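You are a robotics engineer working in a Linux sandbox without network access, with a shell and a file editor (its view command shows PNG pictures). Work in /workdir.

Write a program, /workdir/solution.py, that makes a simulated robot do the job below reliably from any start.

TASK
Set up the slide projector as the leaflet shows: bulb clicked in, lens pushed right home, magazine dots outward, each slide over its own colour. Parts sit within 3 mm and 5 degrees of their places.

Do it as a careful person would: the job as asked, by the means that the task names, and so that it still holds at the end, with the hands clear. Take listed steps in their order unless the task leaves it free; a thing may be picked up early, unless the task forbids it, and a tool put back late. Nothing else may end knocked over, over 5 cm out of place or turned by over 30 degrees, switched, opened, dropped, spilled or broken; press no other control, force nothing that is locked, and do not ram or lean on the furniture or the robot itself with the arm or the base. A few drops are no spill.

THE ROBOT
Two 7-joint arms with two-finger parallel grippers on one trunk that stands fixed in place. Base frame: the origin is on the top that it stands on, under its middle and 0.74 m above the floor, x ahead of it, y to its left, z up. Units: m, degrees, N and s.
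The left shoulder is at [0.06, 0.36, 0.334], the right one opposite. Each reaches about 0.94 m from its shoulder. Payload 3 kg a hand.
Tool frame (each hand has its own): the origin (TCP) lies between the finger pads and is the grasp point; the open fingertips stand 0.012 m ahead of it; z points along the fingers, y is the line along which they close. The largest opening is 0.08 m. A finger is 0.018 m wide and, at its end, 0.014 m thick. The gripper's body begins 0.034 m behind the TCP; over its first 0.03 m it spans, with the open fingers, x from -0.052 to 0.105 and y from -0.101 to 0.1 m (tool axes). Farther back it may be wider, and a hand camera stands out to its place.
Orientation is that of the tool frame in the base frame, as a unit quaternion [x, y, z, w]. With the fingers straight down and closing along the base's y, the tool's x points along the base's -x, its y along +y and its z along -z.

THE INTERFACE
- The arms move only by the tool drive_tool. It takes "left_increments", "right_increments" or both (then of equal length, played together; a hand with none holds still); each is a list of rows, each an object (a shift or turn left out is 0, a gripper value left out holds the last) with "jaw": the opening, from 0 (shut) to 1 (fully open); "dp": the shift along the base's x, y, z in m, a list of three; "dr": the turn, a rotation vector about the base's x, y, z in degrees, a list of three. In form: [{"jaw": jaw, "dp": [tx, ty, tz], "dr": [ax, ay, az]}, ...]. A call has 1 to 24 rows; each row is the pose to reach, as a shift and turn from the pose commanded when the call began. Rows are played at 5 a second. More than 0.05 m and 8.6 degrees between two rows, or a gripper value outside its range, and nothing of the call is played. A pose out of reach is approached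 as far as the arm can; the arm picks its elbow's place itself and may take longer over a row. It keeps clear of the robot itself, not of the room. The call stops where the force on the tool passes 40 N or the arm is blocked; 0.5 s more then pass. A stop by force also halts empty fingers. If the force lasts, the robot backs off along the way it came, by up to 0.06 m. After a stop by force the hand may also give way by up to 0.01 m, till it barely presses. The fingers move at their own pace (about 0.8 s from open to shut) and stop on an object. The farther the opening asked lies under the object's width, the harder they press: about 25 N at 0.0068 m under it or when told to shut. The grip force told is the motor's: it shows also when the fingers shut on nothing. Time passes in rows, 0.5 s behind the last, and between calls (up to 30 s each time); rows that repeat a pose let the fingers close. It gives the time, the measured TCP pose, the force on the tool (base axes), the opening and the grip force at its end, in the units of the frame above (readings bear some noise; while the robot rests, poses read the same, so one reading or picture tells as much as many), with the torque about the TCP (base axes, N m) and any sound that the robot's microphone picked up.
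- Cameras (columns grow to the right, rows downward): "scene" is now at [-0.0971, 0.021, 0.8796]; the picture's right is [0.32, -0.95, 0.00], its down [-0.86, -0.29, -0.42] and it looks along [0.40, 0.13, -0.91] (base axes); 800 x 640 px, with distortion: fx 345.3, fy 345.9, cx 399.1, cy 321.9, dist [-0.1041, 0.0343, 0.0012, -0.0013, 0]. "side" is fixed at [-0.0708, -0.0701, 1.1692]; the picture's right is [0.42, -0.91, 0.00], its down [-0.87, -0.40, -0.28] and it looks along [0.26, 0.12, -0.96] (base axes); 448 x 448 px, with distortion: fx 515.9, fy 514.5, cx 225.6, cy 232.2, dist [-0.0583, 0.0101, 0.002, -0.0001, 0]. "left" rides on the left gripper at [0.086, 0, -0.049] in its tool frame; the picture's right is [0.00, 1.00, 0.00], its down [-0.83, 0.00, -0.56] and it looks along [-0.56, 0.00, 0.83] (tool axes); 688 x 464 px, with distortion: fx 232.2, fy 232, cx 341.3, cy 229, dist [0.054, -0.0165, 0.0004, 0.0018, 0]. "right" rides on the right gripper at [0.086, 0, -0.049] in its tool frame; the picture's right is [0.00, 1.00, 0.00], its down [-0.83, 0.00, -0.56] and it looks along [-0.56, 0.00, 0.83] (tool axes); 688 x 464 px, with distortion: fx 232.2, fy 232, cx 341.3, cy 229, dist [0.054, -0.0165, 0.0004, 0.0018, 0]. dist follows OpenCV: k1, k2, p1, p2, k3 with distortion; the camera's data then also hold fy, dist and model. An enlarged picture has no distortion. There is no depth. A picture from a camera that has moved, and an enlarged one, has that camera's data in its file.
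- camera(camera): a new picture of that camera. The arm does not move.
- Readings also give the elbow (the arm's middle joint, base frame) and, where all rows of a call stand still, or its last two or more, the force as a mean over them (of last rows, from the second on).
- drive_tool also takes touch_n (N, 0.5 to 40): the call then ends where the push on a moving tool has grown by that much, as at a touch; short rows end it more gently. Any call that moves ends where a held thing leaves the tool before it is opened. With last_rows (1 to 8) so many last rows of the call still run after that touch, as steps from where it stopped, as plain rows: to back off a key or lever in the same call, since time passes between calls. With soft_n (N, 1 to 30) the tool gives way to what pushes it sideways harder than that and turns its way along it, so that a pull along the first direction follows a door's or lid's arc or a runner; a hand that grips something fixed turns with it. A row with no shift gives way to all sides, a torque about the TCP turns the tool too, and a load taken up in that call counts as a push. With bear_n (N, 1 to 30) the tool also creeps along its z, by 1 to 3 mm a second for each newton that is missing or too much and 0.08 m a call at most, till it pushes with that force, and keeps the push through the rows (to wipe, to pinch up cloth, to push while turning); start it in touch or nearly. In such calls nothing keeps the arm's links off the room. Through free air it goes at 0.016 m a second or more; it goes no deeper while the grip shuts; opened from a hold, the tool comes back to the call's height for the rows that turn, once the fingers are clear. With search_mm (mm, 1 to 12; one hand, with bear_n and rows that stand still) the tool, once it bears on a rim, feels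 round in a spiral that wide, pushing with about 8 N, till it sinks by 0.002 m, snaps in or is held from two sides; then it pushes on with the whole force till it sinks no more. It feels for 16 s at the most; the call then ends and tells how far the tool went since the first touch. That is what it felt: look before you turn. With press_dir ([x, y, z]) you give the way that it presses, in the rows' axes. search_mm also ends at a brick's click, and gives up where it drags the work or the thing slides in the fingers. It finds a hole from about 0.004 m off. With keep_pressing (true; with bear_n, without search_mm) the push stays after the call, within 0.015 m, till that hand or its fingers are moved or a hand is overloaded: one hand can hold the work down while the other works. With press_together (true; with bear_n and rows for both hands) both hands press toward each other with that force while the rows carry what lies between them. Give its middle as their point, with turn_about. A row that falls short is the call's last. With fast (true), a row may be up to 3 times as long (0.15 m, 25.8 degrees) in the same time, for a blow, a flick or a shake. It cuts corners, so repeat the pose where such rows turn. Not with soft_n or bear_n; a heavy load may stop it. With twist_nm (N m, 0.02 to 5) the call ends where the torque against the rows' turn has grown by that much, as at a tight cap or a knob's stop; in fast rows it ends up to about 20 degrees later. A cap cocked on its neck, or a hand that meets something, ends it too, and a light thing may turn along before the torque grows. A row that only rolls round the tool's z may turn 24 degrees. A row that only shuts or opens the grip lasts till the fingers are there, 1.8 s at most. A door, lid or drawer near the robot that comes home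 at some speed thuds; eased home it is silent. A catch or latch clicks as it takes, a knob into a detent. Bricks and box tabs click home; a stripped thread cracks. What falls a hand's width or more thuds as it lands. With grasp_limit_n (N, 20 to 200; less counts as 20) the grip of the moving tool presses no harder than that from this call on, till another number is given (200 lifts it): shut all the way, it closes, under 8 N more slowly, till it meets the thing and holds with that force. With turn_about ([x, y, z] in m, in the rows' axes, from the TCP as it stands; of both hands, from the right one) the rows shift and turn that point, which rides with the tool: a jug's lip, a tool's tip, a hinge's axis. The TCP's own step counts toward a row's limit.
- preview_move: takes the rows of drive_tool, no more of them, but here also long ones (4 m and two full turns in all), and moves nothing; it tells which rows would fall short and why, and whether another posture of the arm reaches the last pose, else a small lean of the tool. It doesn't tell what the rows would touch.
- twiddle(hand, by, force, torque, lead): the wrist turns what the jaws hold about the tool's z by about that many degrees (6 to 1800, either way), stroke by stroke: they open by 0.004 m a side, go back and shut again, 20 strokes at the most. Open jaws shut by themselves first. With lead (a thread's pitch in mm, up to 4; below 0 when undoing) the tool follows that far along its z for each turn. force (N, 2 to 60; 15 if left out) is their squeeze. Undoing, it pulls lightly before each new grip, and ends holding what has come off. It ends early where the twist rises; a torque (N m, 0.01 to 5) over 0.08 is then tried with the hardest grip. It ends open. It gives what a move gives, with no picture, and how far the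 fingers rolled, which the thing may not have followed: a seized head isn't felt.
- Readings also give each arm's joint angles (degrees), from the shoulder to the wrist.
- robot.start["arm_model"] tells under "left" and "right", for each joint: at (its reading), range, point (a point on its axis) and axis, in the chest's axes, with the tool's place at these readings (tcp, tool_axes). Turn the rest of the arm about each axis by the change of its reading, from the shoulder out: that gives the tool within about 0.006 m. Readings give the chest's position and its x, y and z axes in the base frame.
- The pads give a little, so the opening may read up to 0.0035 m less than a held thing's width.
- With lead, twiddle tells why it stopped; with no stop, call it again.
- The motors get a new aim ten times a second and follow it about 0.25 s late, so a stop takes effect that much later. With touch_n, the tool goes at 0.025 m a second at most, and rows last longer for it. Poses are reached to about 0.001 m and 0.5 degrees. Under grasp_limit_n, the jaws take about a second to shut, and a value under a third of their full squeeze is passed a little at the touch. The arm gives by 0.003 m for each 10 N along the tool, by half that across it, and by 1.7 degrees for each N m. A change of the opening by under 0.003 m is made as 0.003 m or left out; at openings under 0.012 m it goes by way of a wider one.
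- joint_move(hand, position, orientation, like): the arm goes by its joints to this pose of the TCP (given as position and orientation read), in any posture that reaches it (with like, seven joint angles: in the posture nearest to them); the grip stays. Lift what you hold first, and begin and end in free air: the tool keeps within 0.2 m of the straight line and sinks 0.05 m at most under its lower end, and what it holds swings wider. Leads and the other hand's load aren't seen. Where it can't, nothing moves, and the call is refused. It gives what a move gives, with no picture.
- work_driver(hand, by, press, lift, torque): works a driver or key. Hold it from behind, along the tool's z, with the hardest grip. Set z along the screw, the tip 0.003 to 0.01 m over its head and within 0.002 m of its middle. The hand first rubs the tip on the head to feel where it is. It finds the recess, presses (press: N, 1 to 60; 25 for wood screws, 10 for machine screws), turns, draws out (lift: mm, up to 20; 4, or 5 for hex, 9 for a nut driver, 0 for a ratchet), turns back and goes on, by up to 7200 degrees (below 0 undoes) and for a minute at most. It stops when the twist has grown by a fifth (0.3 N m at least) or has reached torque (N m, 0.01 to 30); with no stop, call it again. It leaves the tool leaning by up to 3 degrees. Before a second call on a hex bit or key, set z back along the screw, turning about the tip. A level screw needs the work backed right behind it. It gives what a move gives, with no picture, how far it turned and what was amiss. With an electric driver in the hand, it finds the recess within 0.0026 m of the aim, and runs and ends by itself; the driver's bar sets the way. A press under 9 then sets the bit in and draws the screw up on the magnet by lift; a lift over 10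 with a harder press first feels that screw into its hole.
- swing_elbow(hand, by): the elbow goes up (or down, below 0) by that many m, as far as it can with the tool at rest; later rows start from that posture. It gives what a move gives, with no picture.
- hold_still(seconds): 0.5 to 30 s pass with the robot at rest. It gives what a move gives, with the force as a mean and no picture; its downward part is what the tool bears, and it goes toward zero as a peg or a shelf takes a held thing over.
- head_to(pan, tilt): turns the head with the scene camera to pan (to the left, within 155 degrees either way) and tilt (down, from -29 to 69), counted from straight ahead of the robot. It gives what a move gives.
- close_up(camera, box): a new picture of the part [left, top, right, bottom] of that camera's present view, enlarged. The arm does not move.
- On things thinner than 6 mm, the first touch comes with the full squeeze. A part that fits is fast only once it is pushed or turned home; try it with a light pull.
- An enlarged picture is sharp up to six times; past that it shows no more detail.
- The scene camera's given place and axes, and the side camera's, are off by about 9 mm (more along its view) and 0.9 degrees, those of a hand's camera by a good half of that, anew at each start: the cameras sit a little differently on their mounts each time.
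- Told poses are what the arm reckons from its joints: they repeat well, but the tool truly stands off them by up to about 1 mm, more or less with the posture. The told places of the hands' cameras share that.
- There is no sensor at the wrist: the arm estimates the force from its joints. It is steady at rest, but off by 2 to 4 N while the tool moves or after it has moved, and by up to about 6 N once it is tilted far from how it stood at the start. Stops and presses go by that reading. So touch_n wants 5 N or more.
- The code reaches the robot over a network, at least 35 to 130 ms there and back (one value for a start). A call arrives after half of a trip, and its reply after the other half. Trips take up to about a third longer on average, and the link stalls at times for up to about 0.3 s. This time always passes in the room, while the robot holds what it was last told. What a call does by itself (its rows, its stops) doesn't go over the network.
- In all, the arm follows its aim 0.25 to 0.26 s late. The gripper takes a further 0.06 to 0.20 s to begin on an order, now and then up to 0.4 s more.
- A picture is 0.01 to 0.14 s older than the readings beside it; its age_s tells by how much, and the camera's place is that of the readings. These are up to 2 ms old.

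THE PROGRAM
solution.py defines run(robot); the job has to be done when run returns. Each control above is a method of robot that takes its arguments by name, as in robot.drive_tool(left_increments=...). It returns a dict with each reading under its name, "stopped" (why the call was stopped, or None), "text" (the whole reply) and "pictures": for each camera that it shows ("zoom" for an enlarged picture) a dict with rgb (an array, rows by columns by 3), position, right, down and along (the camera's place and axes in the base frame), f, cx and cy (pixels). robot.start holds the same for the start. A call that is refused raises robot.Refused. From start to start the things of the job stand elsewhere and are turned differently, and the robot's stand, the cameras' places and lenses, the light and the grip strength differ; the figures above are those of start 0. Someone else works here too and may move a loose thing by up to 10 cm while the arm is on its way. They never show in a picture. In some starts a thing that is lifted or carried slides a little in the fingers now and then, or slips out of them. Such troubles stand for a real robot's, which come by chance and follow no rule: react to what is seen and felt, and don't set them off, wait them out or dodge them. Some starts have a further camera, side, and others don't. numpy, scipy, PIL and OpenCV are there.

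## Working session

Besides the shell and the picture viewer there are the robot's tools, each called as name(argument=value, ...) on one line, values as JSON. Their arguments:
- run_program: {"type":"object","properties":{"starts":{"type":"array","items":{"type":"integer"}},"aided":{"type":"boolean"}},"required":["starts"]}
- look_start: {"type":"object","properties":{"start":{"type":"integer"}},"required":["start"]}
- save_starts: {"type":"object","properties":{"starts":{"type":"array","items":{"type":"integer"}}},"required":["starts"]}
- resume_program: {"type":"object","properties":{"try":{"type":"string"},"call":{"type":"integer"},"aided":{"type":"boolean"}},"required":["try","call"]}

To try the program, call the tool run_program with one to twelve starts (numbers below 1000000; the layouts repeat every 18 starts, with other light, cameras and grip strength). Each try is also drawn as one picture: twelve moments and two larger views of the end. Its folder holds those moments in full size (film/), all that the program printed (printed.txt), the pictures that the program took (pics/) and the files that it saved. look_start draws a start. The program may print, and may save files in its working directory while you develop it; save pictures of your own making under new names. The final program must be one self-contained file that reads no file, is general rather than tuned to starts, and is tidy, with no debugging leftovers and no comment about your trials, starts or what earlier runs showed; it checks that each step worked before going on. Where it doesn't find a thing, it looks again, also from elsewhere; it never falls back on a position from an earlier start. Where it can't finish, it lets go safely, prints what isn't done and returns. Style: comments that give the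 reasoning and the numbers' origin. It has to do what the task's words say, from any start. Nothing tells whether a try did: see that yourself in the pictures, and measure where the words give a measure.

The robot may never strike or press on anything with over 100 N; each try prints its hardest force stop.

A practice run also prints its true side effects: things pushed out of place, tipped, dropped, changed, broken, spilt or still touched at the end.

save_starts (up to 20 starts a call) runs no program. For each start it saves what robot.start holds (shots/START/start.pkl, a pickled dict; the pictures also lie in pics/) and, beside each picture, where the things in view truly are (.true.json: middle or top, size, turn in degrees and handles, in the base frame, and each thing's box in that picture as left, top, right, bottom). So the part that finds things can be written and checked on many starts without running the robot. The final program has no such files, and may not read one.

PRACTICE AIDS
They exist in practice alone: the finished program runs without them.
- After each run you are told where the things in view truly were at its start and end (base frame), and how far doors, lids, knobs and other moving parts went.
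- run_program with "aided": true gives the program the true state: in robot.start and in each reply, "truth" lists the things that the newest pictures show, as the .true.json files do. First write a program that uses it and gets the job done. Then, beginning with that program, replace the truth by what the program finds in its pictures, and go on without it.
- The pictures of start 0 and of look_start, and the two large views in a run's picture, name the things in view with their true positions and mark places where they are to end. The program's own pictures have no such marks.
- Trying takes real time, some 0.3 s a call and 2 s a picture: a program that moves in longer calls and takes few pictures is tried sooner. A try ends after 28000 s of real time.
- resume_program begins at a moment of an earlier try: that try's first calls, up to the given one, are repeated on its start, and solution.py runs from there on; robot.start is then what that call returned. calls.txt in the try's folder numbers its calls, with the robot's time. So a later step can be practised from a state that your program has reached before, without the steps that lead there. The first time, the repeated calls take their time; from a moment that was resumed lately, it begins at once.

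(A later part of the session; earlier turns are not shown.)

```bash
cd /workdir && cat src/scout.py src/parts.py
```

```text
# ---------------------------------------------------------------- getting about, and keeping track of the things
Sighting = namedtuple("Sighting", "T found share")  # a fitted pose, the share of its edges found, the share in view
CELL = 0.02
GRID = np.stack(np.meshgrid(np.arange(-0.1, 0.9, CELL), np.arange(-0.8, 0.81, CELL), 0.0, indexing="ij"), -1)[:, :, 0]
SIDES = np.array([Z] + [apply(turn("z", heading) @ turn("y", tilt), Z) for tilt in (25, 45, 62) for heading in range(0, 360, 36)])
COLUMNS = [part for foot in FOOT.values() for part in placed(pose(foot), [box(-60, 60, -60, 60, 0, 400)])]
# How far off a pose found by colours may be, and how far to seek edges: big things are placed less well by
# them, the lens may lie on its cradle or half off it, and what has fallen may lean on anything.
ROUGH = {"leaflet": ([0.015, 0.015, 0.001, 0.1, 0.1, 3], 0.03), "projector": ([0.006, 0.006, 0.001, 0.2, 0.2, 3], 0.014),
         "lens": ([0.006, 0.006, 0.004, 5, 5, 6], 0.01), "level": ([0.004, 0.004, 0.001, 0.5, 0.5, 6], 0.006),
         "fallen": ([0.005, 0.005, 0.01, 10, 10, 8], 0.01)}
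DECKS = (0.05, 0.078, 0.128)  # what falls on the projector may land on its base, the magazine or the cover


def moved_solids(T, solids):
    return [np.column_stack([n, planes[:, 3] - n @ T[:3, 3]]) for planes in solids for n in [planes[:, :3] @ T[:3, :3].T]]


def facing(shot, T):
    """From -1 to 1, how squarely a picture shows the front of a plate at T."""
    return unit(shot.eye - T[:3, 3]) @ T[:3, 0]


def shows(part, sighting, rough=False):
    """Whether a fit is a true one. Chance does more with few edges; far off, fewer of the true ones are found."""
    least = max(part.least - 0.1, 0.33) if rough else part.least
    return sighting.share > 0.15 and sighting.found > least + 0.15 * (1 - sighting.share)


class Scout(Planner):
    def __init__(self, rig):
        super().__init__(rig)
        self.area = self.table = None  # two corners of the table, and which points of the grid lie on it
        self.doubt = np.ones(GRID.shape[:2])  # how likely each point is to hide something
        self.misses = 0  # the looks in a row that were in vain

    def travel(self, hand, goal):
        rig = self.rig
        way = self.space(hand, (), rig.angles(OTHER[hand])).route(rig.angles(hand), goal, self.hull(hand))
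        if way is None:
            raise Setback(f"the {hand} arm finds no way")
        for corner in way:
            rig.swing(hand, corner)

    def park(self, hand):
        if np.abs(self.rig.angles(hand) - PARK).max() > 15:
            self.travel(hand, PARK)

    def park_both(self):
        """One arm may have to make way for the other."""
        try:
            self.park("left")
        except Setback:
            self.park("right")
            self.park("left")
        self.park("right")

    def visit(self, hand, visit, opening=None):
        """Go to where a visit begins. It counts as a failure until it has been seen through."""
        rig = self.rig
        self.failures.append((hand, visit.poses[-1]))
        if opening and opening < rig.width(hand):
            rig.jaws(hand, opening)
        self.travel(hand, visit.angles)
        if opening and opening > rig.width(hand) + 0.002:
            rig.jaws(hand, opening)
        if len(visit.poses) > 1 and not rig.can_reach(hand, visit.poses[1:]):
            raise Setback(f"the {hand} arm would come too near the robot")

    def screens(self, here, part=None, within=0.3):
        """The solids of the other things about this point, which may hide a part there."""
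        solids = [solid for other in self.known() if other is not part for T in [self.where(other)]
                  if np.linalg.norm(T[:3, 3] - here) < within for solid in moved_solids(T, other.shape.solids)]
        return solids + box_solids([self.racks[part]] if part in self.racks and part.level and part.holder is None else [])

    def measure(self, shot, part, spread, reach, axes=None, blur=0.00025, seeds=range(6)):
        """Fit a part to a picture. The search goes by chance and may end on the wrong edges, so the best try counts."""
        T = part.levelled(part.T) if part.level and part.holder is None else self.where(part)
        screens = self.screens(T[:3, 3], part)
        return max((Sighting(*fit(part.shape, T, [shot], spread, reach, screens, axes, blur, seed)) for seed in seeds),
                   key=lambda sighting: sighting.found)

    def climb(self, shot, part, starts, spread, reach, blur, worth, rounds, axes=None):
        """The fit of most worth from several starts; the better ones are tried again and again from near by."""
        rng, before = np.random.default_rng(0), part.T

        def fitted(T):
            self.note(part, T, part.holder)
            sighting = self.measure(shot, part, spread, reach, axes, blur, rng.integers(1000, size=1))
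            return worth(sighting), sighting

        def jolted(T):
            about = pose(T[:3, 3]) if axes is None else axes
            return about @ twist(rng.normal(size=6) * np.append(spread[:3], np.radians(spread[3:]))) @ inv(about) @ T

        chains = [fitted(T) for T in starts]
        for _ in range(rounds):
            chains.sort(key=lambda chain: -chain[0])
            chains = [max(chain, fitted(jolted(chain[1].T)), key=lambda chain: chain[0])
                      for chain in chains[:len(chains) // 2 + 2] if chain[0] >= 0.25 * chains[0][0]]
        part.T = before
        return max(chains, key=lambda chain: chain[0], default=(0.0, Sighting(None, 0.0, 0.0)))

    def picture(self, camera, part, margin=0.0):
        self.rig.rest()
        return self.rig.shot(camera, corners([(T, half + margin) for T, half in placed(self.where(part), part.boxes)]))

    def view(self, points, normal, distance, part=None):
        """Bring an empty hand to where its camera has a free view of these points, which face along the normal.

        The other arm makes way, unless it holds the part that is looked at.
        """
        target = points.mean(0)
        holder = part.holder if part and part.holder in OTHER else None
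        screens = self.screens(target, part, 0.5) + box_solids(COLUMNS + (placed(self.rig.tool(holder), HAND_BOXES) if holder else []))
        slant = np.abs(SIDES @ self.where(part)[:3, 0]) if isinstance(part, Plate) else 1  # edge-on, a plate shows too little
        cameras = []
        for side in SIDES[(SIDES @ normal > 0.25) & (slant > 0.35)]:
            eye, right = target + distance * side, unit(np.cross(side, [0.01, 1, 0]))
            # After looks that were in vain, other sides get their chance.
            cost = 15 * hidden(points, eye, screens).mean() + 3 * (1 - side @ normal) + CHANCE.uniform(0, min(self.misses / 2, 2))
            camera = pose(eye, np.column_stack([right, np.cross(right, side), -side]))
            cameras += [(cost, camera @ turn("z", roll)) for roll in range(0, 360, 45)]
        cameras = sorted(cameras, key=lambda entry: entry[0])[:140]
        hull = [(T, half + 0.015) for T, half in hand_boxes(0.08)]
        best = NOWHERE
        for hand in OTHER:
            if not self.load(hand):
                ways = [(cost, [camera @ inv(self.rig.mount[hand])], hand) for cost, camera in cameras]
                space = self.space(hand, (), self.rig.angles(holder) if holder else PARK)
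                best = min(best, self.best_visit(space, ways, hull, best.cost), key=lambda visit: visit.cost)
        if best.poses is None:
            raise Setback("no hand gets a view")
        if not holder:
            self.park(OTHER[best.choice])
        self.visit(best.choice, best, 0.08)
        self.failures.pop()
        return best.choice

    def refine(self, hand, part):
        """Measure a thing with this hand's camera. Gives whether it is about where it was thought to be."""
        spread = ([0.001, 0.001, 0.001, 1.5, 1.5, 1.5] if part.holder and part.fast else
                  [0.006, 0.006, 0.0007, 0.3, 0.3, 4] if part.level else
                  [0.002, 0.002, 0.002, 2, 2, 2] if part.sure else [0.005, 0.005, 0.006, 5, 5, 5])
        shot = self.picture(hand, part, 0.012)
        sighting = self.measure(shot, part, spread, 0.012)
        if sighting.share and sighting.found < part.least + 0.15:
            # So wide a search may end on the wrong one of two edges that lie close together.
            closer = self.climb(shot, part, [sighting.T] * 4, np.divide(spread, 3), 0.004, 0.00025, lambda sighting: sighting.found, 4)[1]
            sighting = closer if closer.found > sighting.found + 0.1 else sighting
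        if shows(part, sighting):
            self.note(part, sighting.T, part.holder)
            part.sure = True
        self.misses = 0 if shows(part, sighting) else self.misses + 1
        return shows(part, sighting)

    def find(self, hand, part):
        """Measure a thing that this hand looks at. If it isn't there, look round: it may have been moved."""
        # A fallen plate may be turned any way, which its colours tell better than its edges.
        fallen = isinstance(part, Plate) and part.holder is None and not (part.level or part.sure)
        if not fallen and self.refine(hand, part):
            return
        before = self.where(part)
        place = before[:3, 3]
        for reach in (0.035, 0.13) if fallen else (0.13,):
            part.last, part.holder, part.T, part.sure = before, None, None, False
            colours = Colours(self.rig.shot(hand, place + SIGNS * [reach + 0.02, reach + 0.02, 0.03]))
            if self.recognise(part, colours, (place[:2] - reach, place[:2] + reach)):
                if part.name.endswith("slide") and not part.level:
                    self.find_top(colours.shot, part)
                if self.refine(hand, part):
                    return
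        part.decoys.append(place)
        raise Setback(f"the {part.name} isn't where it was")

    def inspect(self, part):
        """Measure a thing with a hand that is free: from above, and a plate toward its face."""
        T = self.where(part)
        points = corners(placed(T, part.boxes))
        face = T[:3, 0] * (1 if T[2, 0] > 0 else -1) * isinstance(part, Plate)
        hand = self.view(points[points[:, 2] >= np.median(points[:, 2])] + 0.002 * Z, unit(Z + face),
                         0.17 + np.ptp(points, axis=0).max() / 2, part)
        self.find(hand, part)

    def find_top(self, shot, slide):
        """A slide's picture is wider than high, with a sun in its upper half. A fallen slide is to stand like the others."""
        y, z = np.meshgrid(*[np.arange(-21.75, 22, 0.5)] * 2)
        T = self.where(slide)
        points = apply(T, np.dstack([np.full_like(y, 1.5 * np.sign(facing(shot, T))), y, z]) / 1000)
        if abs(facing(shot, T)) < 0.2 or shot.sees(points.reshape(-1, 3), self.screens(T[:3, 3], slide)).mean() < 0.85:
            return
        face = shot.sample(shot.channels, shot.project(points))
        unlike = np.linalg.norm(face - np.median(face[np.maximum(abs(y), abs(z)) > 19], 0), axis=-1)
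        # Of the four strips at this distance from the middle, those above and below the picture show the mount's colour.
        strips = [unlike[(abs(way * a - np.mean(WINDOW)) < 1.5) & (abs(b) < 9)].mean() for a, b in ((y, z), (z, y)) for way in (1, -1)]
        if np.argmin(strips) < 2:
            slide.T, y, z = slide.T @ turn("x", 90), z, -y
        window = (abs(y) < WINDOW[0] - 1) & (abs(z) < WINDOW[1] - 1)
        # The sun, 4 mm across, is the one spot that is brighter and warmer than all that lies round it.
        light = ndimage.gaussian_filter(face @ [1, 0.5, 0], 1)
        ring = abs(np.hypot(*np.mgrid[-7:8, -7:8]) - 6.5) < 0.5
        spot = light - ndimage.maximum_filter(np.where(window, light, light.min()), footprint=ring)
        if z[window][np.argmax(spot[window])] < 0:
            slide.T = slide.T @ turn("x", 180)

    def guesses(self, part, colours, area, fallen):
        """Poses to begin fitting from: where the colours suit, and for a plate the slots beside its mates."""
        places = [(stance, area) for stance in (part.stances + part.leans if fallen else part.stances[:1])]
        projector = self.kit["projector"]
        if fallen and projector.T is not None:
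            deck = corners(placed(projector.T, projector.boxes))[:, :2]
            places += [(shift(z=level) @ stance, (np.maximum(deck.min(0), area[0]), np.minimum(deck.max(0), area[1])))
                       for stance, _ in places for level in DECKS]
        found = [guess for stance, within in places for guess in colours.candidates(part.shape, stance, within)]
        for mate in self.mates(part) if not fallen else ():
            beside = np.array([mate @ mm(k * part.pitch) for k in (-1, 1)])
            found += zip(colours.match(part.shape, beside), beside)
        found = [T for match, T in sorted(found, key=lambda guess: -guess[0]) if match > 0.2
                 and sum(np.linalg.norm(T[:3, 3] - place) < 0.015 for place in part.decoys) < 2][:16 if fallen else 6]
        if fallen and isinstance(part, Plate):
            found += [part.last @ turn("x", swing) for swing in (0, 20, -20, 45)]
        if fallen and part.name.endswith("slide"):
            found += [T @ turn("x", 90) for T in found]  # the colours don't tell which way its window lies
        if fallen and part.home in self.known():
            found += [self.where(part.home) @ part.seat @ jam for jam in part.jams]
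        return found

    def mates(self, part):
        """Slides, and glasses, stand face to face in their racks: the poses of those that share this one's rack."""
        return [other.T for other in self.known() if isinstance(part, Plate) and isinstance(other, Plate)
                and other.holder is None and other.level and other.home is part.home]

    def recognise(self, part, colours, area):
        """Whether a missing thing shows in a picture; it gets the pose in which it shows best."""
        mates, (boxes, halves) = self.mates(part), stacked(part.boxes)
        plates = [other for other in self.known() if isinstance(other, Plate)]
        table = [box(-1000, 1000, -1000, 1000, -100, 0)]
        ground, thin = stacked(table + self.boxes()), stacked(table + [placed(self.where(other), other.boxes)[0] for other in plates])

        def worth(sighting):
            match = colours.match(part.shape, sighting.T[None])[0]
            return (match > 0.2) * (match * sighting.found) ** 2 * min(sighting.share, 0.75)

        def in_row(sighting):
            return any((np.abs(apply(inv(T), sighting.T[:3, 3])) < [0.16, 0.012, 0.01]).all() for T in mates)

        def worth_standing(sighting):
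            return worth(sighting) * (3 if in_row(sighting) else 1)

        def worth_whole(sighting):
            """A plate also has to account for all of its colour thereabouts."""
            outline = corners(placed(sighting.T, part.boxes))
            return worth(sighting) * (colours.explained(part.shape.key[0], outline) ** 2 if isinstance(part, Plate) else 1)
< truncated lines 256-269 >
...> 0 and best.share > (0.6 if part.home else 0.15) and shows(
            part, best._replace(found=best.found + 0.06 * in_row(best)), rough=True)
        if part.home and part.last is not None:
            # It may have fallen, and then on top of another thing too. So many poses need a closer fit.
            self.blot_out(colours, plates + [other for other in self.known() if other.name == "leaflet"])
            part.level = False
            more, other = self.climb(colours.shot, part, self.guesses(part, colours, area, True), *ROUGH["fallen"], 0.0005, worth_fallen, 12)
            if more > (1.3 * worth_whole(best) if good else 0) and shows(part, other) and other.share > 0.4:
                level, good, best = False, True, other
        if good:
            self.settle(part, best.T, level)
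        return good

    def blot_out(self, colours, parts):
        colours.uncover()
        for part in parts:
            colours.cover(placed(self.where(part), part.boxes), 0.008 if part.name == "leaflet" else 0.002)

    def search(self, shot):
        """Look in a picture for the things that are missing."""
        colours = Colours(shot)
        if self.table is None:
            self.area = colours.table()
            self.table = ((GRID[..., :2] > self.area[0]) & (GRID[..., :2] < self.area[1])).all(-1)
            self.walls = room_boxes(*self.area)
        for part in self.kit.values():
            if part.T is None:
                self.recognise(part, colours, self.area)
        # Where bare wood shows from near enough, nothing is likely to lie.
        self.blot_out(colours, self.known())
        points = GRID.reshape(-1, 3)
        clear = shot.sees(points) & (np.linalg.norm(points - shot.eye, axis=1) < shot.f / 600)
        plain = shot.sample(cv2.blur(np.float32(colours.plain()), (21, 21)), shot.project(GRID)) * clear.reshape(self.table.shape)
        self.doubt *= np.where(plain > 0.7, 0.1, 1)
        return plain > 0.99

    def settle(self, part, T, level):
        """Note where a thing was found. Of the poses that look alike, keep that nearest to how it stood before."""
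        part.level = level and part.grip is None  # what has been dropped may only seem to stand as usual
        if isinstance(part, Plate) and part.level:
            self.racks[part] = placed(shift(z=-T[2, 3]) @ T, [box(-23, 23, -30, 30, 0, 20)])[0]
        before = turn("z", -90) if part.last is None else part.last
        part.T = min((T @ same for same in part.alike), key=lambda T: apart(T, before)[1])

    def lose(self, part):
        part.last, part.holder, part.T, part.sure = self.where(part), None, None, False

    def confirm(self, shot, part):
        """See from the head whether a thing is still there. What a hand has measured is truer, so that is kept."""
        spread, reach = ROUGH["leaflet" if part.name == "leaflet" else "level"]
        sighting = self.measure(shot, part, spread, reach, blur=0.0006, seeds=range(3))
        distance, angle = apart(sighting.T, self.where(part))
        if sighting.share < (0.15 if part.name == "projector" else 0.55) or (
                shows(part, sighting, rough=True) and distance < reach + 0.002 and angle < 8):
            return
        if part.holder is None:
            self.lose(part)
        else:
            part.sure = False

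    def survey(self):
        """See where all the things are: from the head, and then with the hands where it can't see."""
        self.park_both()
        shot = self.rig.overview()
        for part in self.kit.values():
            if part in self.known() and part.holder not in OTHER:
                self.confirm(shot, part)
        self.doubt[:] = 1
        self.unseen = []
        plain = self.search(shot)
        roomy = ndimage.distance_transform_edt(plain & self.table) * CELL >= 0.06
        self.bare = GRID[roomy & ndimage.binary_erosion(self.table, iterations=5)][:, :2]
        for count in range(12):
            # The lamp block is only in the way, and may stay unfound.
            missing = [part for part in self.kit.values() if part.T is None and (count < 2 or part.name != "lamp block")]
            if not missing:
                return
            self.look_out(missing[0])
        for part in missing:
            part.decoys = []
        if any(part.T is None for part in missing):
            raise Setback(f"the {missing[0].name} isn't to be seen")

    def look_out(self, part):
        """Take a hand's camera to where this thing most likely is.

        That is where no bare wood was seen, and near where it was, near its mates, or else near the projector.
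        """
        def near(T, width):
            return np.exp(-(np.linalg.norm(GRID[..., :2] - T[:2, 3], axis=-1) / width) ** 2)

        frames, halves = stacked(self.boxes() + FRAME_BOXES + COLUMNS)
        taken = ball_box_gap((GRID + [0, 0, 0.014]).reshape(-1, 1, 3), np.zeros(1), frames[None], halves) < 0.005
        projector = self.kit["projector"].T
        likely = 0.02 * near(shift(0.25) if projector is None else projector, 0.4) + sum(near(T, 0.06) for T in self.mates(part))
        if part.last is not None:
            likely = likely / 3 + near(part.last, 0.13)
        weight = self.doubt * self.table * likely * np.where(taken.reshape(likely.shape), 0.3 * (part.last is not None), 1)
        centre = GRID[np.unravel_index(np.argmax(ndimage.gaussian_filter(weight, 2.5)), weight.shape)]
        about = np.linalg.norm(GRID - centre, axis=-1) < 0.11
        points = GRID[about & (weight >= 0.3 * weight[about].max())] + [0, 0, 0.03]
        self.doubt[about] *= 0.3
        # Keep above whatever hasn't been found.
        tallest = max(corners(other.boxes)[:, 2].max() + 0.03 for other in self.kit.values() if other.T is None)
        self.unseen = [box(0, 900, -800, 800, 0, tallest * 1000)]
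        try:
            hand = self.view(points, Z, 0.2 + tallest)
            shot = self.rig.shot(hand, points.mean(0) + SIGNS * [0.13, 0.13, 0])
        except Setback:
            return
        finally:
            self.unseen = []
        self.search(shot)
        self.misses = self.misses + 1 if part.T is None else 0


# ---------------------------------------------------------------- the parts
# All sizes are in mm. They were measured by fitting these edge models to enlarged pictures.
X, Y, Z = np.eye(3)
O = np.zeros(3)
DARK, WARM, COOL = (-1, 0, 0), (0, 1, 0), (0, -1, 0)  # tones, against the wood


def fingers_shape(width):
    """The fingers' clearest lines as the hand's own camera sees them, in the tool frame."""
    s = Shape(0.7)
    for side in (1, -1):
        for a, b in (((9, 9.3, -5), (9, 9.3, 7)), ((9, 14.26, -5), (9, 14.15, 7)), ((9, 1.5, 9.5), (9, 12.5, 9.5)),
                     ((-9, 1.5, -5.4), (-9, 6.5, -5.4)), ((8, 7.96, -6), (-8, 7.96, -6)),
                     ((9.2, 16.08, -7), (9.2, 24.5, -20)), ((9.2, 8.58, -7), (9.2, 15.4, -18)),
                     ((-9.2, 8.6, -7), (-9.2, 14.5, -18))):
            s.line(*((np.array([a, b]) + Y * width * 500) * [1, side, 1]), X, X)
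    return s


def feet_shape():
    """The outline of the arms' foot plates on the table, as the head's camera sees it."""
    outline = [(72, 0), (69, 20), (60.5, 37.5), (48, 52.5), (34.5, 62.5), (24, 69.5), (15, 83), (9, 90), (3, 94), (-5, 94),
               (-135, 68), (-146, 51), (-152, 33), (-154.5, 15), (-154.5, -15), (-152, -33), (-146, -51), (-135, -70)]
    s = Shape(3.0)
    for foot in FOOT.values():
        points = [foot * 1000 + [x, -y * np.sign(foot[1]), 0] for x, y in outline]
            s.line(a, b, Z, Z)
    return s


AXIS_Y, AXIS_Z = 42, 84  # the projector's optical axis, in its frame: x toward the lens, z up from the table
SOCKET_X, CONDENSER_X, FILTER_X, TRAY_Y = -93, -54, -18, -54
PITCH = 22  # of the magazine's slots and dots
WINDOW = (17.3, 11.5)  # half the width and height of a slide's picture


def projector_shape():
    s = Shape()
    s.block(-125, 125, -95, 95, -10, 50, 6)
    s.block(-113, 3, AXIS_Y - 36, AXIS_Y + 36, 47, 58.2, 2.5)
    s.block(-113, 3, AXIS_Y - 36, AXIS_Y + 36, 50, 51, outline=True)
    socket = np.array([SOCKET_X, AXIS_Y, 0])
    s.drum(socket, "z", 13, 58, 70, hides=False)
    s.drum(socket, "z", 13, 58, 66.5, rims=(False, False), flanks=False)
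    s.ring(socket, "z", 8.2, 70, (0, 1), (-1, 1))
    for side in (1, -1):
        for x, half in ((CONDENSER_X, 8.4), (FILTER_X, 5.9)):
            back = [(30.5, 58), (30.5, 83.8), (28.6, 83.8), (26.4, 80.4), (26.4, 58)]
            s.bar([(AXIS_Y + side * y, z) for y, z in back], x - half, x + half, "yzx")
            for way in (1, -1):
                cheek = [(0, 58), (0, 83.8), (0.8, 83.8), (3, 80.4), (3, 58)]
                s.bar([(x + way * (half - d), z) for d, z in cheek], AXIS_Y + side * 20.2, AXIS_Y + side * 26.4, "xzy")
        wall = [(0, 50), (0, 59), (2.2, 59), (4.1, 56.6), (4.1, 50)]
        s.bar([(side * (64 - d), z) for d, z in wall], TRAY_Y - 34.2, TRAY_Y + 34.2, "xzy")
        s.bar([(TRAY_Y + side * (34.2 - d), z) for d, z in wall], -60, 60, "yzx", ends=False)
    s.block(14, 36, AXIS_Y - 34, AXIS_Y + 34, 45, 118, 3)
    s.block(13.7, 15, AXIS_Y - 17, AXIS_Y + 17, 72, 96)
    barrel = np.array([0, AXIS_Y, AXIS_Z])
    s.drum(barrel, "x", 24.5, 36, 78, rims=(False, True), hides=False)
    s.drum(barrel, "x", 24.5, 36, 73.5, rims=(False, False), flanks=False)
    s.ring(barrel, "x", 20.5, 78, (0, 1), (-1, 1))
    s.ring(barrel, "x", 18.5, 76, (-1, 1), (-1, 0))
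    # Only what shows whether or not the parts are in.
    s.paint("enamel", 75, 117, -87, 5, 50, 50)
    s.paint("enamel", -117, -75, -87, -5, 50, 50)
    s.paint("enamel", 10, 117, 87, 87, 50, 50)
    for way in (1, -1):
        s.paint("not enamel", way * 150, way * 150, -80, 0, 25, 25)
        s.paint("not enamel", 10, 110, way * 120, way * 120, 25, 25)
    return s


PROJECTOR_BOXES = ([box(-125, 125, -95, 95, 0, 50), box(-113, 3, 6, 78, 50, 58), box(-106, -80, 29, 55, 58, 70),
                    box(14, 36, 8, 76, 50, 118), box(36, 78, 17.5, 66.5, 50, 100), box(36, 78, 26, 58, 100, 108.5),
                    box(-64, 64, -88.2, -84, 50, 59), box(-64, 64, -24, -19.8, 50, 59),
                    box(-64, -60, -84, -24, 50, 59), box(60, 64, -84, -24, 50, 59)]
                   + [box(x - half, x + half, AXIS_Y + side * 20, AXIS_Y + side * 30.5, 58, 84)
                      for x, half in ((CONDENSER_X, 8.4), (FILTER_X, 5.9)) for side in (1, -1)])


def bulb_shape():
    """Along z: base, flange, glass, cap."""
    s = Shape(1.0)
    s.drum(O, "z", 7.8, -27.6, -17.6, rims=(True, False))
    s.ring(O, "z", 6.9, -28.5, (0, -1), (1, -1))
    s.drum(O, "z", 12.2, -17.6, -12.6)
    s.drum(O, "z", 13.9, -8, 20, rims=(False, False), tone=COOL)
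    s.ring(O, "z", 13.9, 18.2, (1, 0), (1, 0))
    s.ring(O, "z", 7, 20, (1, 0), (0, 1), 6.8, tone=np.add(COOL, DARK))
    s.paint("brass", -3, 3, -3, 3, -25, -18)
    s.paint("black", -4, 4, -4, 4, 24, 24)
    s.paint("glass", -7, 7, -7, 7, -2, 10)
    return s


def lens_shape():
    """Along z: the tube, then the ribbed ring with the glass in its end."""
    s = Shape(1.5)
    s.drum(O, "z", 18, -34.5, 4)
    s.ring(O, "z", 16.5, -36, (0, -1), (1, -1))
    s.drum(O, "z", 22.8, 4, 34.8)
    s.ring(O, "z", 17.8, 35.8, (0, 1), (0, 1))
    s.paint("black", -13, 13, -13, 13, 14, 28)
    s.paint("steel", -8, 8, -8, 8, -28, -12)
    for way in (1, -1):
        s.paint("not black", 0, 0, way * 42, way * 42, 10, 30)
        s.paint("not steel", 0, 0, way * 35, way * 35, -30, -10)
    return s


def plate_shape(colour, thickness, side, rounding, glass=0.0):
    """A square frame, x across it."""
    s = Shape(1.0)
    s.paint(colour, 0, 0, -22, 22, side / 2 - 1.5, side / 2 - 1.5)
    s.paint("not " + colour, 0, 0, -22, 22, side / 2 + 8, side / 2 + 8)
    for way in (1, -1):
        s.paint(colour, 0, 0, way * (side / 2 - 2), way * (side / 2 - 2), 20 if colour == "grey" else 4, 20)
        s.paint("not " + colour, way * (thickness / 2 + 5), way * (thickness / 2 + 5), -18, 18, side / 2 + 3, side / 2 + 3)
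    s.block(-thickness / 2, thickness / 2, -side / 2, side / 2, -side / 2, side / 2, rounding)
    # Seen edge-on, only its corners tell where it lies in its plane, so they get many points.
    for y, z in SIGNS[:4, 1:]:
        corner = (y * Y + z * Z) * (side / 2 - 0.3 * rounding)
        s.edge(corner + np.linspace(-1, 1, 12)[:, None] * (thickness / 2 - rounding) * X, X, y * Y, z * Z)
    for way in (1, -1):
        if glass:
            s.ring(O, "x", glass, way * thickness / 2, (0, way), (0, way))
        else:
            window = [(way * thickness / 2, y * WINDOW[0], z * WINDOW[1]) for y, z in ((1, 1), (1, -1), (-1, -1), (-1, 1), (1, 1))]
            for a, b in zip(window, window[1:]):
                s.line(a, b, way * X, way * X, printed=True)
    return s


def cover_shape():
    s = Shape()
    s.block(-62, 62, -40, 40, 0, 78)
    s.block(-25, 25, -7, 7, 73, 96, 2.5)
    s.paint("black", -18, 18, -3, 3, 91, 91)
    for way in (1, -1):
        s.paint("enamel", way * 42, way * 56, -34, 34, 78, 78)
        s.paint("enamel", -56, 56, way * 34, way * 34, 78, 78)
    return s


def magazine_shape():
    """The dots are on its -y side."""
    s = Shape()
    for k in range(-2, 4):
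        back, front = max((k - 1) * PITCH + 2, -59), min(k * PITCH - 2, 59)
        top = ([(back, 26), (back + 2, 28)] if k > -2 else [(back, 28)]) + (
            [(front - 2, 28), (front, 26)] if k < 3 else [(front, 28)])
        s.bar([(back, 0)] + top + [(front, 0)], -26.2, 26.2, "xzy", ends=False)
    for side in (1, -1):
        s.bar([(side * y, z) for y, z in ((29, 0), (29, 28), (27.6, 28), (26.2, 26.2), (26.2, 0))], -59, 59, "yzx")
    s.paint("black", -54, 54, -24, 24, 26, 26)
    for way in (1, -1):
        s.paint("not black", -54, 54, way * 45, way * 45, 14, 14)
        s.paint("not black", way * 75, way * 75, -24, 24, 14, 14)
    return s


def block_shape():
    """The wooden block with a hole for the bulb."""
    s = Shape(2.0)
    s.block(-30, 30, -30, 30, 0, 19)
    s.ring(O, "z", 8.5, 19, (0, 1), (0, 1))
    s.paint("hole", -3, 3, -3, 3, 19, 19)
    for way in (1, -1):
        s.paint("pine", way * 24, way * 24, -24, 24, 19, 19)
        s.paint("pine", -12, 12, way * 24, way * 24, 19, 19)
    return s


def leaflet_shape():
    """A card folded to a roof, the printed side toward -y."""
    s = Shape(6.0)
    s.bar([(-96.5, 0), (52, 265), (96.5, 0)], -210, 210, "yzx")
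    for z in (10, 50, 90):
        y = -96.5 + z * 148.5 / 265
        s.paint("white", -195, 195, y, y, z, z)
        s.paint("not wood", -195, 195, y, y, z, z)
    # The wall behind may be as pale as the card, so only the table serves to tell where it ends.
    s.paint("wood", -195, 195, -115, -115, 0, 0)
    s.paint("wood", -230, -230, -90, -70, 0, 0)
    s.paint("wood", 230, 230, -90, -70, 0, 0)
    return s
```

```bash
cd /workdir && cat src/kit.py && sed -n 86,104p runs/042_start208/log.txt | cut -c1-200 && sed -n 200,225p runs/042_start208/log.txt | cut -c1-200; cat runs/042_start208/calls.txt | awk 'NR>195 && NR<225' | cut -c1-250
```

```text
# ---------------------------------------------------------------- how each part is held and where it goes
Grip = namedtuple("Grip", "T width cost")  # the tool in the part's frame, and the part's width there
PAD = 0.003  # the pads' middle lies this far ahead of the TCP, and 9 mm behind the fingertips
HAND_EYE = np.array([0.086, 0, -0.049])  # where a hand's camera rides
HALF_TURN = turn("z", 180)
ROUND_ABOUT = [turn("z", angle) for angle in range(0, 360, 12)]
COLOURS = ("red", "white", "blue", "yellow", "green")  # as the leaflet has them, from the projector's back
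STEEP = (0, 10, -10, 20, -20, 29, -29, 40, -40, 52, -52)  # the camera meets the table at 30, the rear block at 53


def mm(x=0.0, y=0.0, z=0.0):
    return shift(x / 1000, y / 1000, z / 1000)


def grips(at, closing, approach, width, leans=(0,), cost=0.0, pad=(0, 0)):
    """Grips on this point of a part, either way round, leaning about the closing line.

    The point lies in the pads' middle, or else so many mm off it along the tool's x and z.
    """
    return [Grip(pose(np.array(at) / 1000, np.column_stack([np.cross(y, approach), y, approach]))
                 @ turn("y", lean) @ mm(-pad[0], 0, -pad[1]) @ shift(z=-PAD), width / 1000, cost + (lean / 40) ** 2)
            for y in (closing, -closing) for lean in leans]


class Part:
    """A thing on the table, with the stances in which it may rest there, the usual one first.

    `least` is the share of its edges that a picture must show: true fits find more, and false ones less.
    `rolls` lists the turns that leave a round part as it was, `alike` those that the edges don't tell. `grips` serve to put a part in, `spare` ones only
    to get it out of a tight place. `seat` is its place in the frame of its `home`, and `entry` gives the offsets
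    (mm) by which it gets there, from far to near. `landings` are the poses, relative to the seat, in which it
    may be let go, each with a cost, and `play` is how far (m) the fingers open for that. It may be let go if it
    stops short by no more than `slack` (m).
    """

    def __init__(self, name, shape, boxes, least=0.5, stances=(SAME,), grips=(), spare=(), rolls=(SAME,),
                 alike=(SAME,), home=None, seat=None, entry=(), landings=None, play=0.008, slack=0.003):
        self.name, self.shape, self.boxes, self.least = name, shape, boxes, least
        self.stances, self.rolls, self.alike = list(stances), rolls, alike
        self.leans = []  # further stances, for a fallen part
        self.jams = [SAME]  # poses, relative to the seat, in which it may stick
        self.grips, self.spare = ([grip._replace(cost=grip.cost + 2.5 * self.blindness(grip.T)) for grip in some if self.clears(grip)]
                                  for some in (grips, spare))
        self.home, self.seat, self.entry, self.play, self.slack = home, seat, entry, play, slack
        self.landings = landings or [(0.0, roll) for roll in rolls]
        self.holder = None  # the hand that holds it, or its home once it is put in
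        self.T = None  # its pose, relative to the holder if it has one
        self.grip = None  # by which a hand holds it
        self.level = True  # whether it is known to stand in its usual stance
        self.sure = False  # whether a hand's camera has measured it where it stands
        self.fast = False  # whether it was pushed home
        self.alarms = 0  # how often it has seemed to slip in the present grip
        self.last = None  # where it was last known to be
        self.decoys = []  # places where it seemed to be, but wasn't

    def seats_with(self, grip):
        return any(grip is other for other in self.grips)

    def edge_on(self):
        return False

    def levelled(self, T):
        """The pose nearest to T in which it stands in its usual stance."""
        stance = max((self.stances[0] @ same for same in (*self.alike, *self.rolls)), key=lambda S: S[2, :3] @ T[2, :3])
        return shift(*T[:2, 3]) @ turn("z", yaw_of(T @ inv(stance))) @ stance

    def blindness(self, hold):
        """From 0 to 1, how nearly the hand's camera sees only a round part's thick end, which doesn't tell how it leans."""
        off_axis = np.degrees(np.arccos(unit(apply(hold, HAND_EYE))[2]))
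        return max(1 - off_axis / 22, 0) * (len(self.rolls) > 1)

    def clears(self, grip):
        boxes, halves = stacked(HAND_BOXES)
        return box_gap((grip.T @ boxes)[None], halves, *stacked(self.boxes))[0] > 0.003


class Plate(Part):
    """A slide or glass. It goes in the way round that it stands in its rack, unless that is hard."""

    def __init__(self, name, colour, size, rounding, glass, by_faces, by_edges, **seating):
        thickness, side, self.pitch = size  # the pitch is that of the slots in its rack
        top, leans = side / 2 - 6, (0, 15, -15, 30, -30)  # the fingers' shanks then stay above its neighbours
        holds = grips((0, 0, top), X, -Z, thickness, leans, by_faces) + grips((0, 0, top - 4), Y, -Z, side, leans, by_edges)
        holds += grips((0, 0, -top), X, Z, thickness, (0,), by_faces + 2)
        spare = []
        for way in (1, -1):
            for slant in np.radians((-12, 0, 12, 24, 36, 48, 60, 72)):
                holds += grips((0, way * top, top), X, -np.cos(slant) * Z - np.sin(slant) * way * Y, thickness, (0,), by_faces + 2)
            # If it lies flat, the fingertips take its edges just clear of the table.
            for closing in (Y, Z):
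                spare += grips((way * (10 - thickness / 2), 0, 0), closing, -way * X, side, (0,), 6)
        # In its rack it stands 4 mm above the table.
        stances = [mm(z=side / 2 + 4), mm(z=thickness / 2) @ turn("y", 90)]
        super().__init__(name, plate_shape(colour, thickness, side, rounding, glass),
                         [box(-thickness / 2, thickness / 2, -side / 2, side / 2, -side / 2, side / 2)], 0.5, stances, holds, spare,
                         alike=[flip @ turn("x", angle) for flip in (SAME, HALF_TURN) for angle in range(0, 360, 90 if glass else 180)],
                         landings=[(0.0, SAME), (6.0, HALF_TURN)], play=0.005, slack=0.004, **seating)
        self.leans = [mm(z=side / 2 * np.cos(np.radians(lean)) + 4) @ turn("y", lean) for lean in (30, 60)]
        self.leans += [mm(z=side / 2 + 11) @ turn("x", swing) for swing in (20, 45)]  # dropped back askew into its rack
        self.jams += [mm(z=10) @ turn("x", swing) for swing in (20, -20, 45, -45, 70, -70)]

    def seats_with(self, grip):
        return True

    def edge_on(self):
        """Whether a hand holds it by its faces."""
        return self.holder in OTHER and abs(self.T[1, 0]) > 0.9


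def make_kit():
    """All the things by name, the easiest to tell first, and the parts in the leaflet's order."""
    projector = Part("projector", projector_shape(), PROJECTOR_BOXES, 0.33)
    bulb = Part("bulb", bulb_shape(), [box(-14, 14, -14, 14, -17.6, 28.5), box(-8, 8, -8, 8, -28.5, -17.6)], 0.42,
                stances=[mm(z=14) @ turn("y", -90), mm(z=36.6)], rolls=ROUND_ABOUT,
                grips=grips((0, 0, 14), Y, -Z, 28) + grips((2, 0, 5), Y, -X, 28, (0, 12, -12, 25, -25, 45, -45), 1)
                + grips((4, 0, 12), Y, -X, 28, (52, -52), 2),
                spare=[grip for z, width, cost in ((16, 28, 3), (-5, 28, 3), (-17, 25, 5))
                       for grip in grips((3, 0, z), Y, -X, width, STEEP, cost)]
                + [grip for x in (0, 5, -5) for grip in grips(O, Z, -X, 57, (0,), 3, (x, 5))],
                home=projector, seat=mm(SOCKET_X, AXIS_Y, 87.3), entry=[(0, 0, 45), (0, 0, 16)])
    condenser, heat_filter = (
        Plate(name, colour, (thickness, 52, 44), 0.8, 20, 2, 0, home=projector, seat=mm(x, AXIS_Y, AXIS_Z), entry=[(0, 0, 68), (0, 0, 31)])
        for name, colour, thickness, x in (("condenser", "grey", 10, CONDENSER_X), ("heat filter", "jade", 5, FILTER_X)))
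    cover = Part("cover", cover_shape(), [box(-62, 62, -40, 40, 0, 78), box(-25, 25, -7, 7, 78, 96)],
                 grips=grips((0, 0, 89), Y, -Z, 14) + grips((0, 0, 92), Y, -Z, 14, (15, -15, 30, -30), 0.5)
                 + grips((0, 0, 89), X, -Z, 50, (0,), 1.5), spare=grips((0, 0, 92), X, -Z, 50, (15, -15, 30, -30), 3),
                 home=projector, seat=mm(-55, AXIS_Y, 50), entry=[(0, 0, 90), (0, 0, 74)], landings=[(0.0, SAME), (0.0, HALF_TURN)])
    lens = Part("lens", lens_shape(), [box(-18, 18, -18, 18, -36, 4), box(-23, 23, -23, 23, 4, 36)], 0.46,
                stances=[mm(z=23) @ turn("y", -90)], rolls=ROUND_ABOUT,
                grips=grips((2, 0, 21), Y, -X, 46, (0, 15, -15, 30, -30, 45, -45)),
                spare=grips((2, 0, -15), Y, -X, 36, STEEP, 3) + grips((2, 0, 0), Z, -X, 72, (0,), 4),
                home=projector, seat=mm(74, AXIS_Y, AXIS_Z) @ turn("y", 90), entry=[(48, 0, 45), (48, 0, 0), (44, 0, 0)])
    # The cover stands in the way of the hand's body, so the magazine lands on its outer edge, leaning outward.
    magazine = Part("magazine", magazine_shape(), [box(-59, 59, -29, 29, 0, 28)], 0.4,
                    grips=grips((33, 0, 24), Y, -Z, 58, (0, 10, -10)) + grips((-25, 0, 22), Y, -Z, 58, (0, 25, -25), 3),
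                    spare=[grip for x in (0, 30, -30) for grip in grips((x, 0, 20), Y, -Z, 58, (0, 20, -20, 40, -40), 3)]
                    + [grip._replace(T=turn("x", lean) @ mm(0, 24 * np.sin(np.radians(lean))) @ grip.T) for lean in (8, -8)
                       for x in (33, -33) for grip in grips((x, 0, 24), Y, -Z, 58, (0,), 6)],
                    alike=(SAME, HALF_TURN), home=projector, seat=mm(0, TRAY_Y, 50), entry=[(0, 0, 60), (0, 0, 15)], play=0.009,
                    landings=[(lean / 8, mm(0, -28.6) @ turn("x", lean) @ mm(0, 29)) for lean in (7, 9, 11)])
    red, white, blue, yellow, green = slides = [
        Plate(colour + " slide", colour, (3, 50, 36), 1, 0, 0, 6, home=magazine, seat=mm(PITCH * (k - 2), 0, 29), entry=[(0, 0, 70), (0, 0, 29)])
        for k, colour in enumerate(COLOURS)]
    slope = np.degrees(np.arctan2(265, 148.5))
    leaflet = Part("leaflet", leaflet_shape(), placed(mm(0, -96.5) @ turn("x", slope), [box(-210, 210, 0, 304, -25, 3)])
                   + [box(-210, 210, -40, 100, 0, 95), box(-210, 210, 10, 100, 0, 190), box(-210, 210, 45, 100, 0, 268)])
    block = Part("lamp block", block_shape(), [box(-30, 30, -30, 30, 0, 19)])
    things = [leaflet, projector, cover, magazine, lens, red, blue, yellow, green, heat_filter, white, condenser, bulb, block]
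    return {part.name: part for part in things}, [bulb, condenser, heat_filter, cover, lens, magazine, *slides]
      ! TRULY MOVED lens [-73.  29.   0.] between 301.6 303.3 joint_move
    f037_lens refine found 0.14 share 1.00 moved [-6.8  5.4 -1.6] [-0.3 -1.6  3. ] vs truth [ 65.3 -22.7  -1.5]
    f038_lens climb5 w0.120 found 0.87 share 0.75 moved [-0.7 11.5  0.5] [  0.3  -0.6 -11.3] vs truth [-0.1 -0.5  0.5]
    f039_lens climb12 w0.115 found 0.85 share 0.75 moved [-0.7 11.4  0.5] [ -0.5  -0.2 -11.2] vs truth [-0.  -0.7  0.5]
    f040_lens refine found 0.81 share 0.72 moved [ 0.1 -0.1 -0.1] [-0.6 -0.1  0.1] vs truth [ 0.  -0.6  0.5]
   plan_pick -> lens 17.2 right grip w72 c5.0 visit 1.2 [  30.   29.   16.  114.    5.   53. -140.]
    f041_lens refine found 0.77 share 1.00 moved [ 1.2 -0.3  0.5] [0.4 0.1 0.6] vs truth [ 1.3 -0.9  1. ]
Setback: the fingers missed the lens.
  recover  t 337 real 325
  survey  t 338 real 325
   overview -> True
   survey -> leaflet [627 208  -1]; projector [292 167   0] d1; magazine [ 544 -212    0] d3; lens [400  48  24] d2; red slide [ 278 -168   29] d4; blue slide [ 269 -203   29] d4; yellow slide [296 -9
== install lens t 345 real 335
  inspect lens t 345 real 335
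    f042_lens refine found 0.76 share 1.00 moved [-1.6 -0.5  0.2] [-0.2 -0.1 -0.6] vs truth [-0.4 -0.4  1.2]
   plan_pick -> lens 16.7 right grip w72 c5.0 visit 0.7 [ 30.  32.  13. 111.  13.  59.  32.]
    f043_lens refine found 0.75 share 1.00 moved [-0.2  0.  -0.7] [ 0.1  0.  -0. ] vs truth [-0.5 -0.4  0.5]
Setback: the fingers missed the lens.
  recover  t 369 real 349
    f065_lens climb12 w0.039 found 0.63 share 0.77 moved [-4.6 -4.4  0.9] [-5.  -9.9  0.5] vs truth [-4.6  1.6  1.9]
   survey -> leaflet [627 208  -1]; projector [292 167   0] d1; magazine [ 544 -212    0] d3; lens [397  52  16] d6; red slide [ 278 -168   29] d4; blue slide [ 269 -203   29] d4; yellow slide [296 -9
== install lens t 732 real 656
  inspect lens t 732 real 656
    f066_lens refine found 0.76 share 1.00 moved [-0.  -1.8  6.1] [-0.9 -0.3 -1.2] vs truth [-0.1  0.1  0.5]
   plan_pick -> lens 23.6 left grip w72 c5.0 visit 7.6 [  39.   27.   -8.  120.   27.   64. -169.]
    f067_lens refine found 0.76 share 1.00 moved [ 2.1 -0.8  0.3] [-0.3  0.1  0.7] vs truth [ 2.  -0.7  0.9]
    f068_leaflet refine found 0.00 share 0.00 moved [ 0.  -0.   0.6] [ 0. -0.  0.] vs truth [-1.   2.3 -0.5]
   grasp -> width 73.5
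    f069_lens check_hold found 0.76 share 0.96 moved [-0.3  0.1  1.1] [ 0.9 -0.7  0.2] vs truth [ 0.7 -0.3  0.2]
  set_down lens t 764 real 675
      > drive_tool 781.1 stopped in row 8 (left hand): TOUCH
    f070_lens refine found 0.67 share 1.00 moved [-1.4 -3.4  0.2] [ 3.7 -6.9 -2.1] vs truth [-0.4  0.6  1.2]
   plan_pick -> lens 2.69 left grip w46 c0.1 visit 0.9 [-26.  30.  -1. 112.  16.  47. -15.]
    f071_lens refine found 0.76 share 1.00 moved [-0.1 -1.2 -0.6] [-0.   0.2 -0.5] vs truth [-0.5 -0.6  0.6]
   grasp -> width 44.7
    f072_lens check_hold found 0.63 share 0.92 moved [-0.3  0.1  0.8] [-0.1  0.3  0.1] vs truth [-0.4  0.3  0.4]
  put_in lens visit 1.6 [ 29.  14.  23. 131.  -1.  63. -49.] t 803 real 704
    f073_lens check_hold found 0.72 share 0.92 moved [-0.2  0.1  0.7] [-0.1  0.3  0.1] vs truth [-0.2 -0.4  0.5]
    f074_projector check_home found 0.66 share 0.34 moved [0.9 0.  0.6] [ 0.   0.1 -0.1] vs truth [-0.2 -0.2  0.5]
    f075_lens check_hold found 0.66 share 0.92 moved [-0.3  0.1  0.7] [-0.1 -0.   0.1] vs truth [ 0.3  0.2 -0.4]
    f076_projector check_home found 0.62 share 0.39 moved [ 0.1  0.1 -0.4] [-0.  -0.  -0.1] vs truth [-0.  -0.1  0.2]
      > drive_tool 822.5 stopped in row 8 (left hand): TOUCH
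   push_home -> True off [ 0.3 -0.2 -0.1] force [0.3, -1.8, -1.3]
    f077_projector check_home found 0.62 share 0.35 moved [-1.6 -0.2 -0.1] [-0.  -0.1  0.1] vs truth [-1.6 -0.3  0.1]
    f078_lens put_in found 0.57 share 0.56 moved [ 0.9 -1.3 -0.3] [ 1.2 -0.2  0.2] vs truth [ 0.3 -0.6  0.7]
196 298.4 s close_up
197 301.6 s drive_tool
198 303.3 s joint_move
199 303.4 s preview_move
200 304.6 s hold_still
201 304.7 s close_up
202 306.8 s close_up
203 309.9 s close_up
204 312.5 s joint_move
205 315.2 s joint_move
206 317.2 s joint_move
207 320.1 s joint_move
208 322.7 s joint_move
209 324.4 s joint_move
210 326.0 s drive_tool
211 326.1 s preview_move
212 327.3 s hold_still
213 327.4 s close_up
214 328.6 s drive_tool
215 331.6 s drive_tool
216 333.2 s drive_tool
217 334.4 s drive_tool
218 336.6 s drive_tool
219 337.8 s hold_still
220 338.9 s joint_move
221 341.6 s joint_move
222 343.5 s joint_move
223 344.7 s hold_still
224 344.8 s close_up
```

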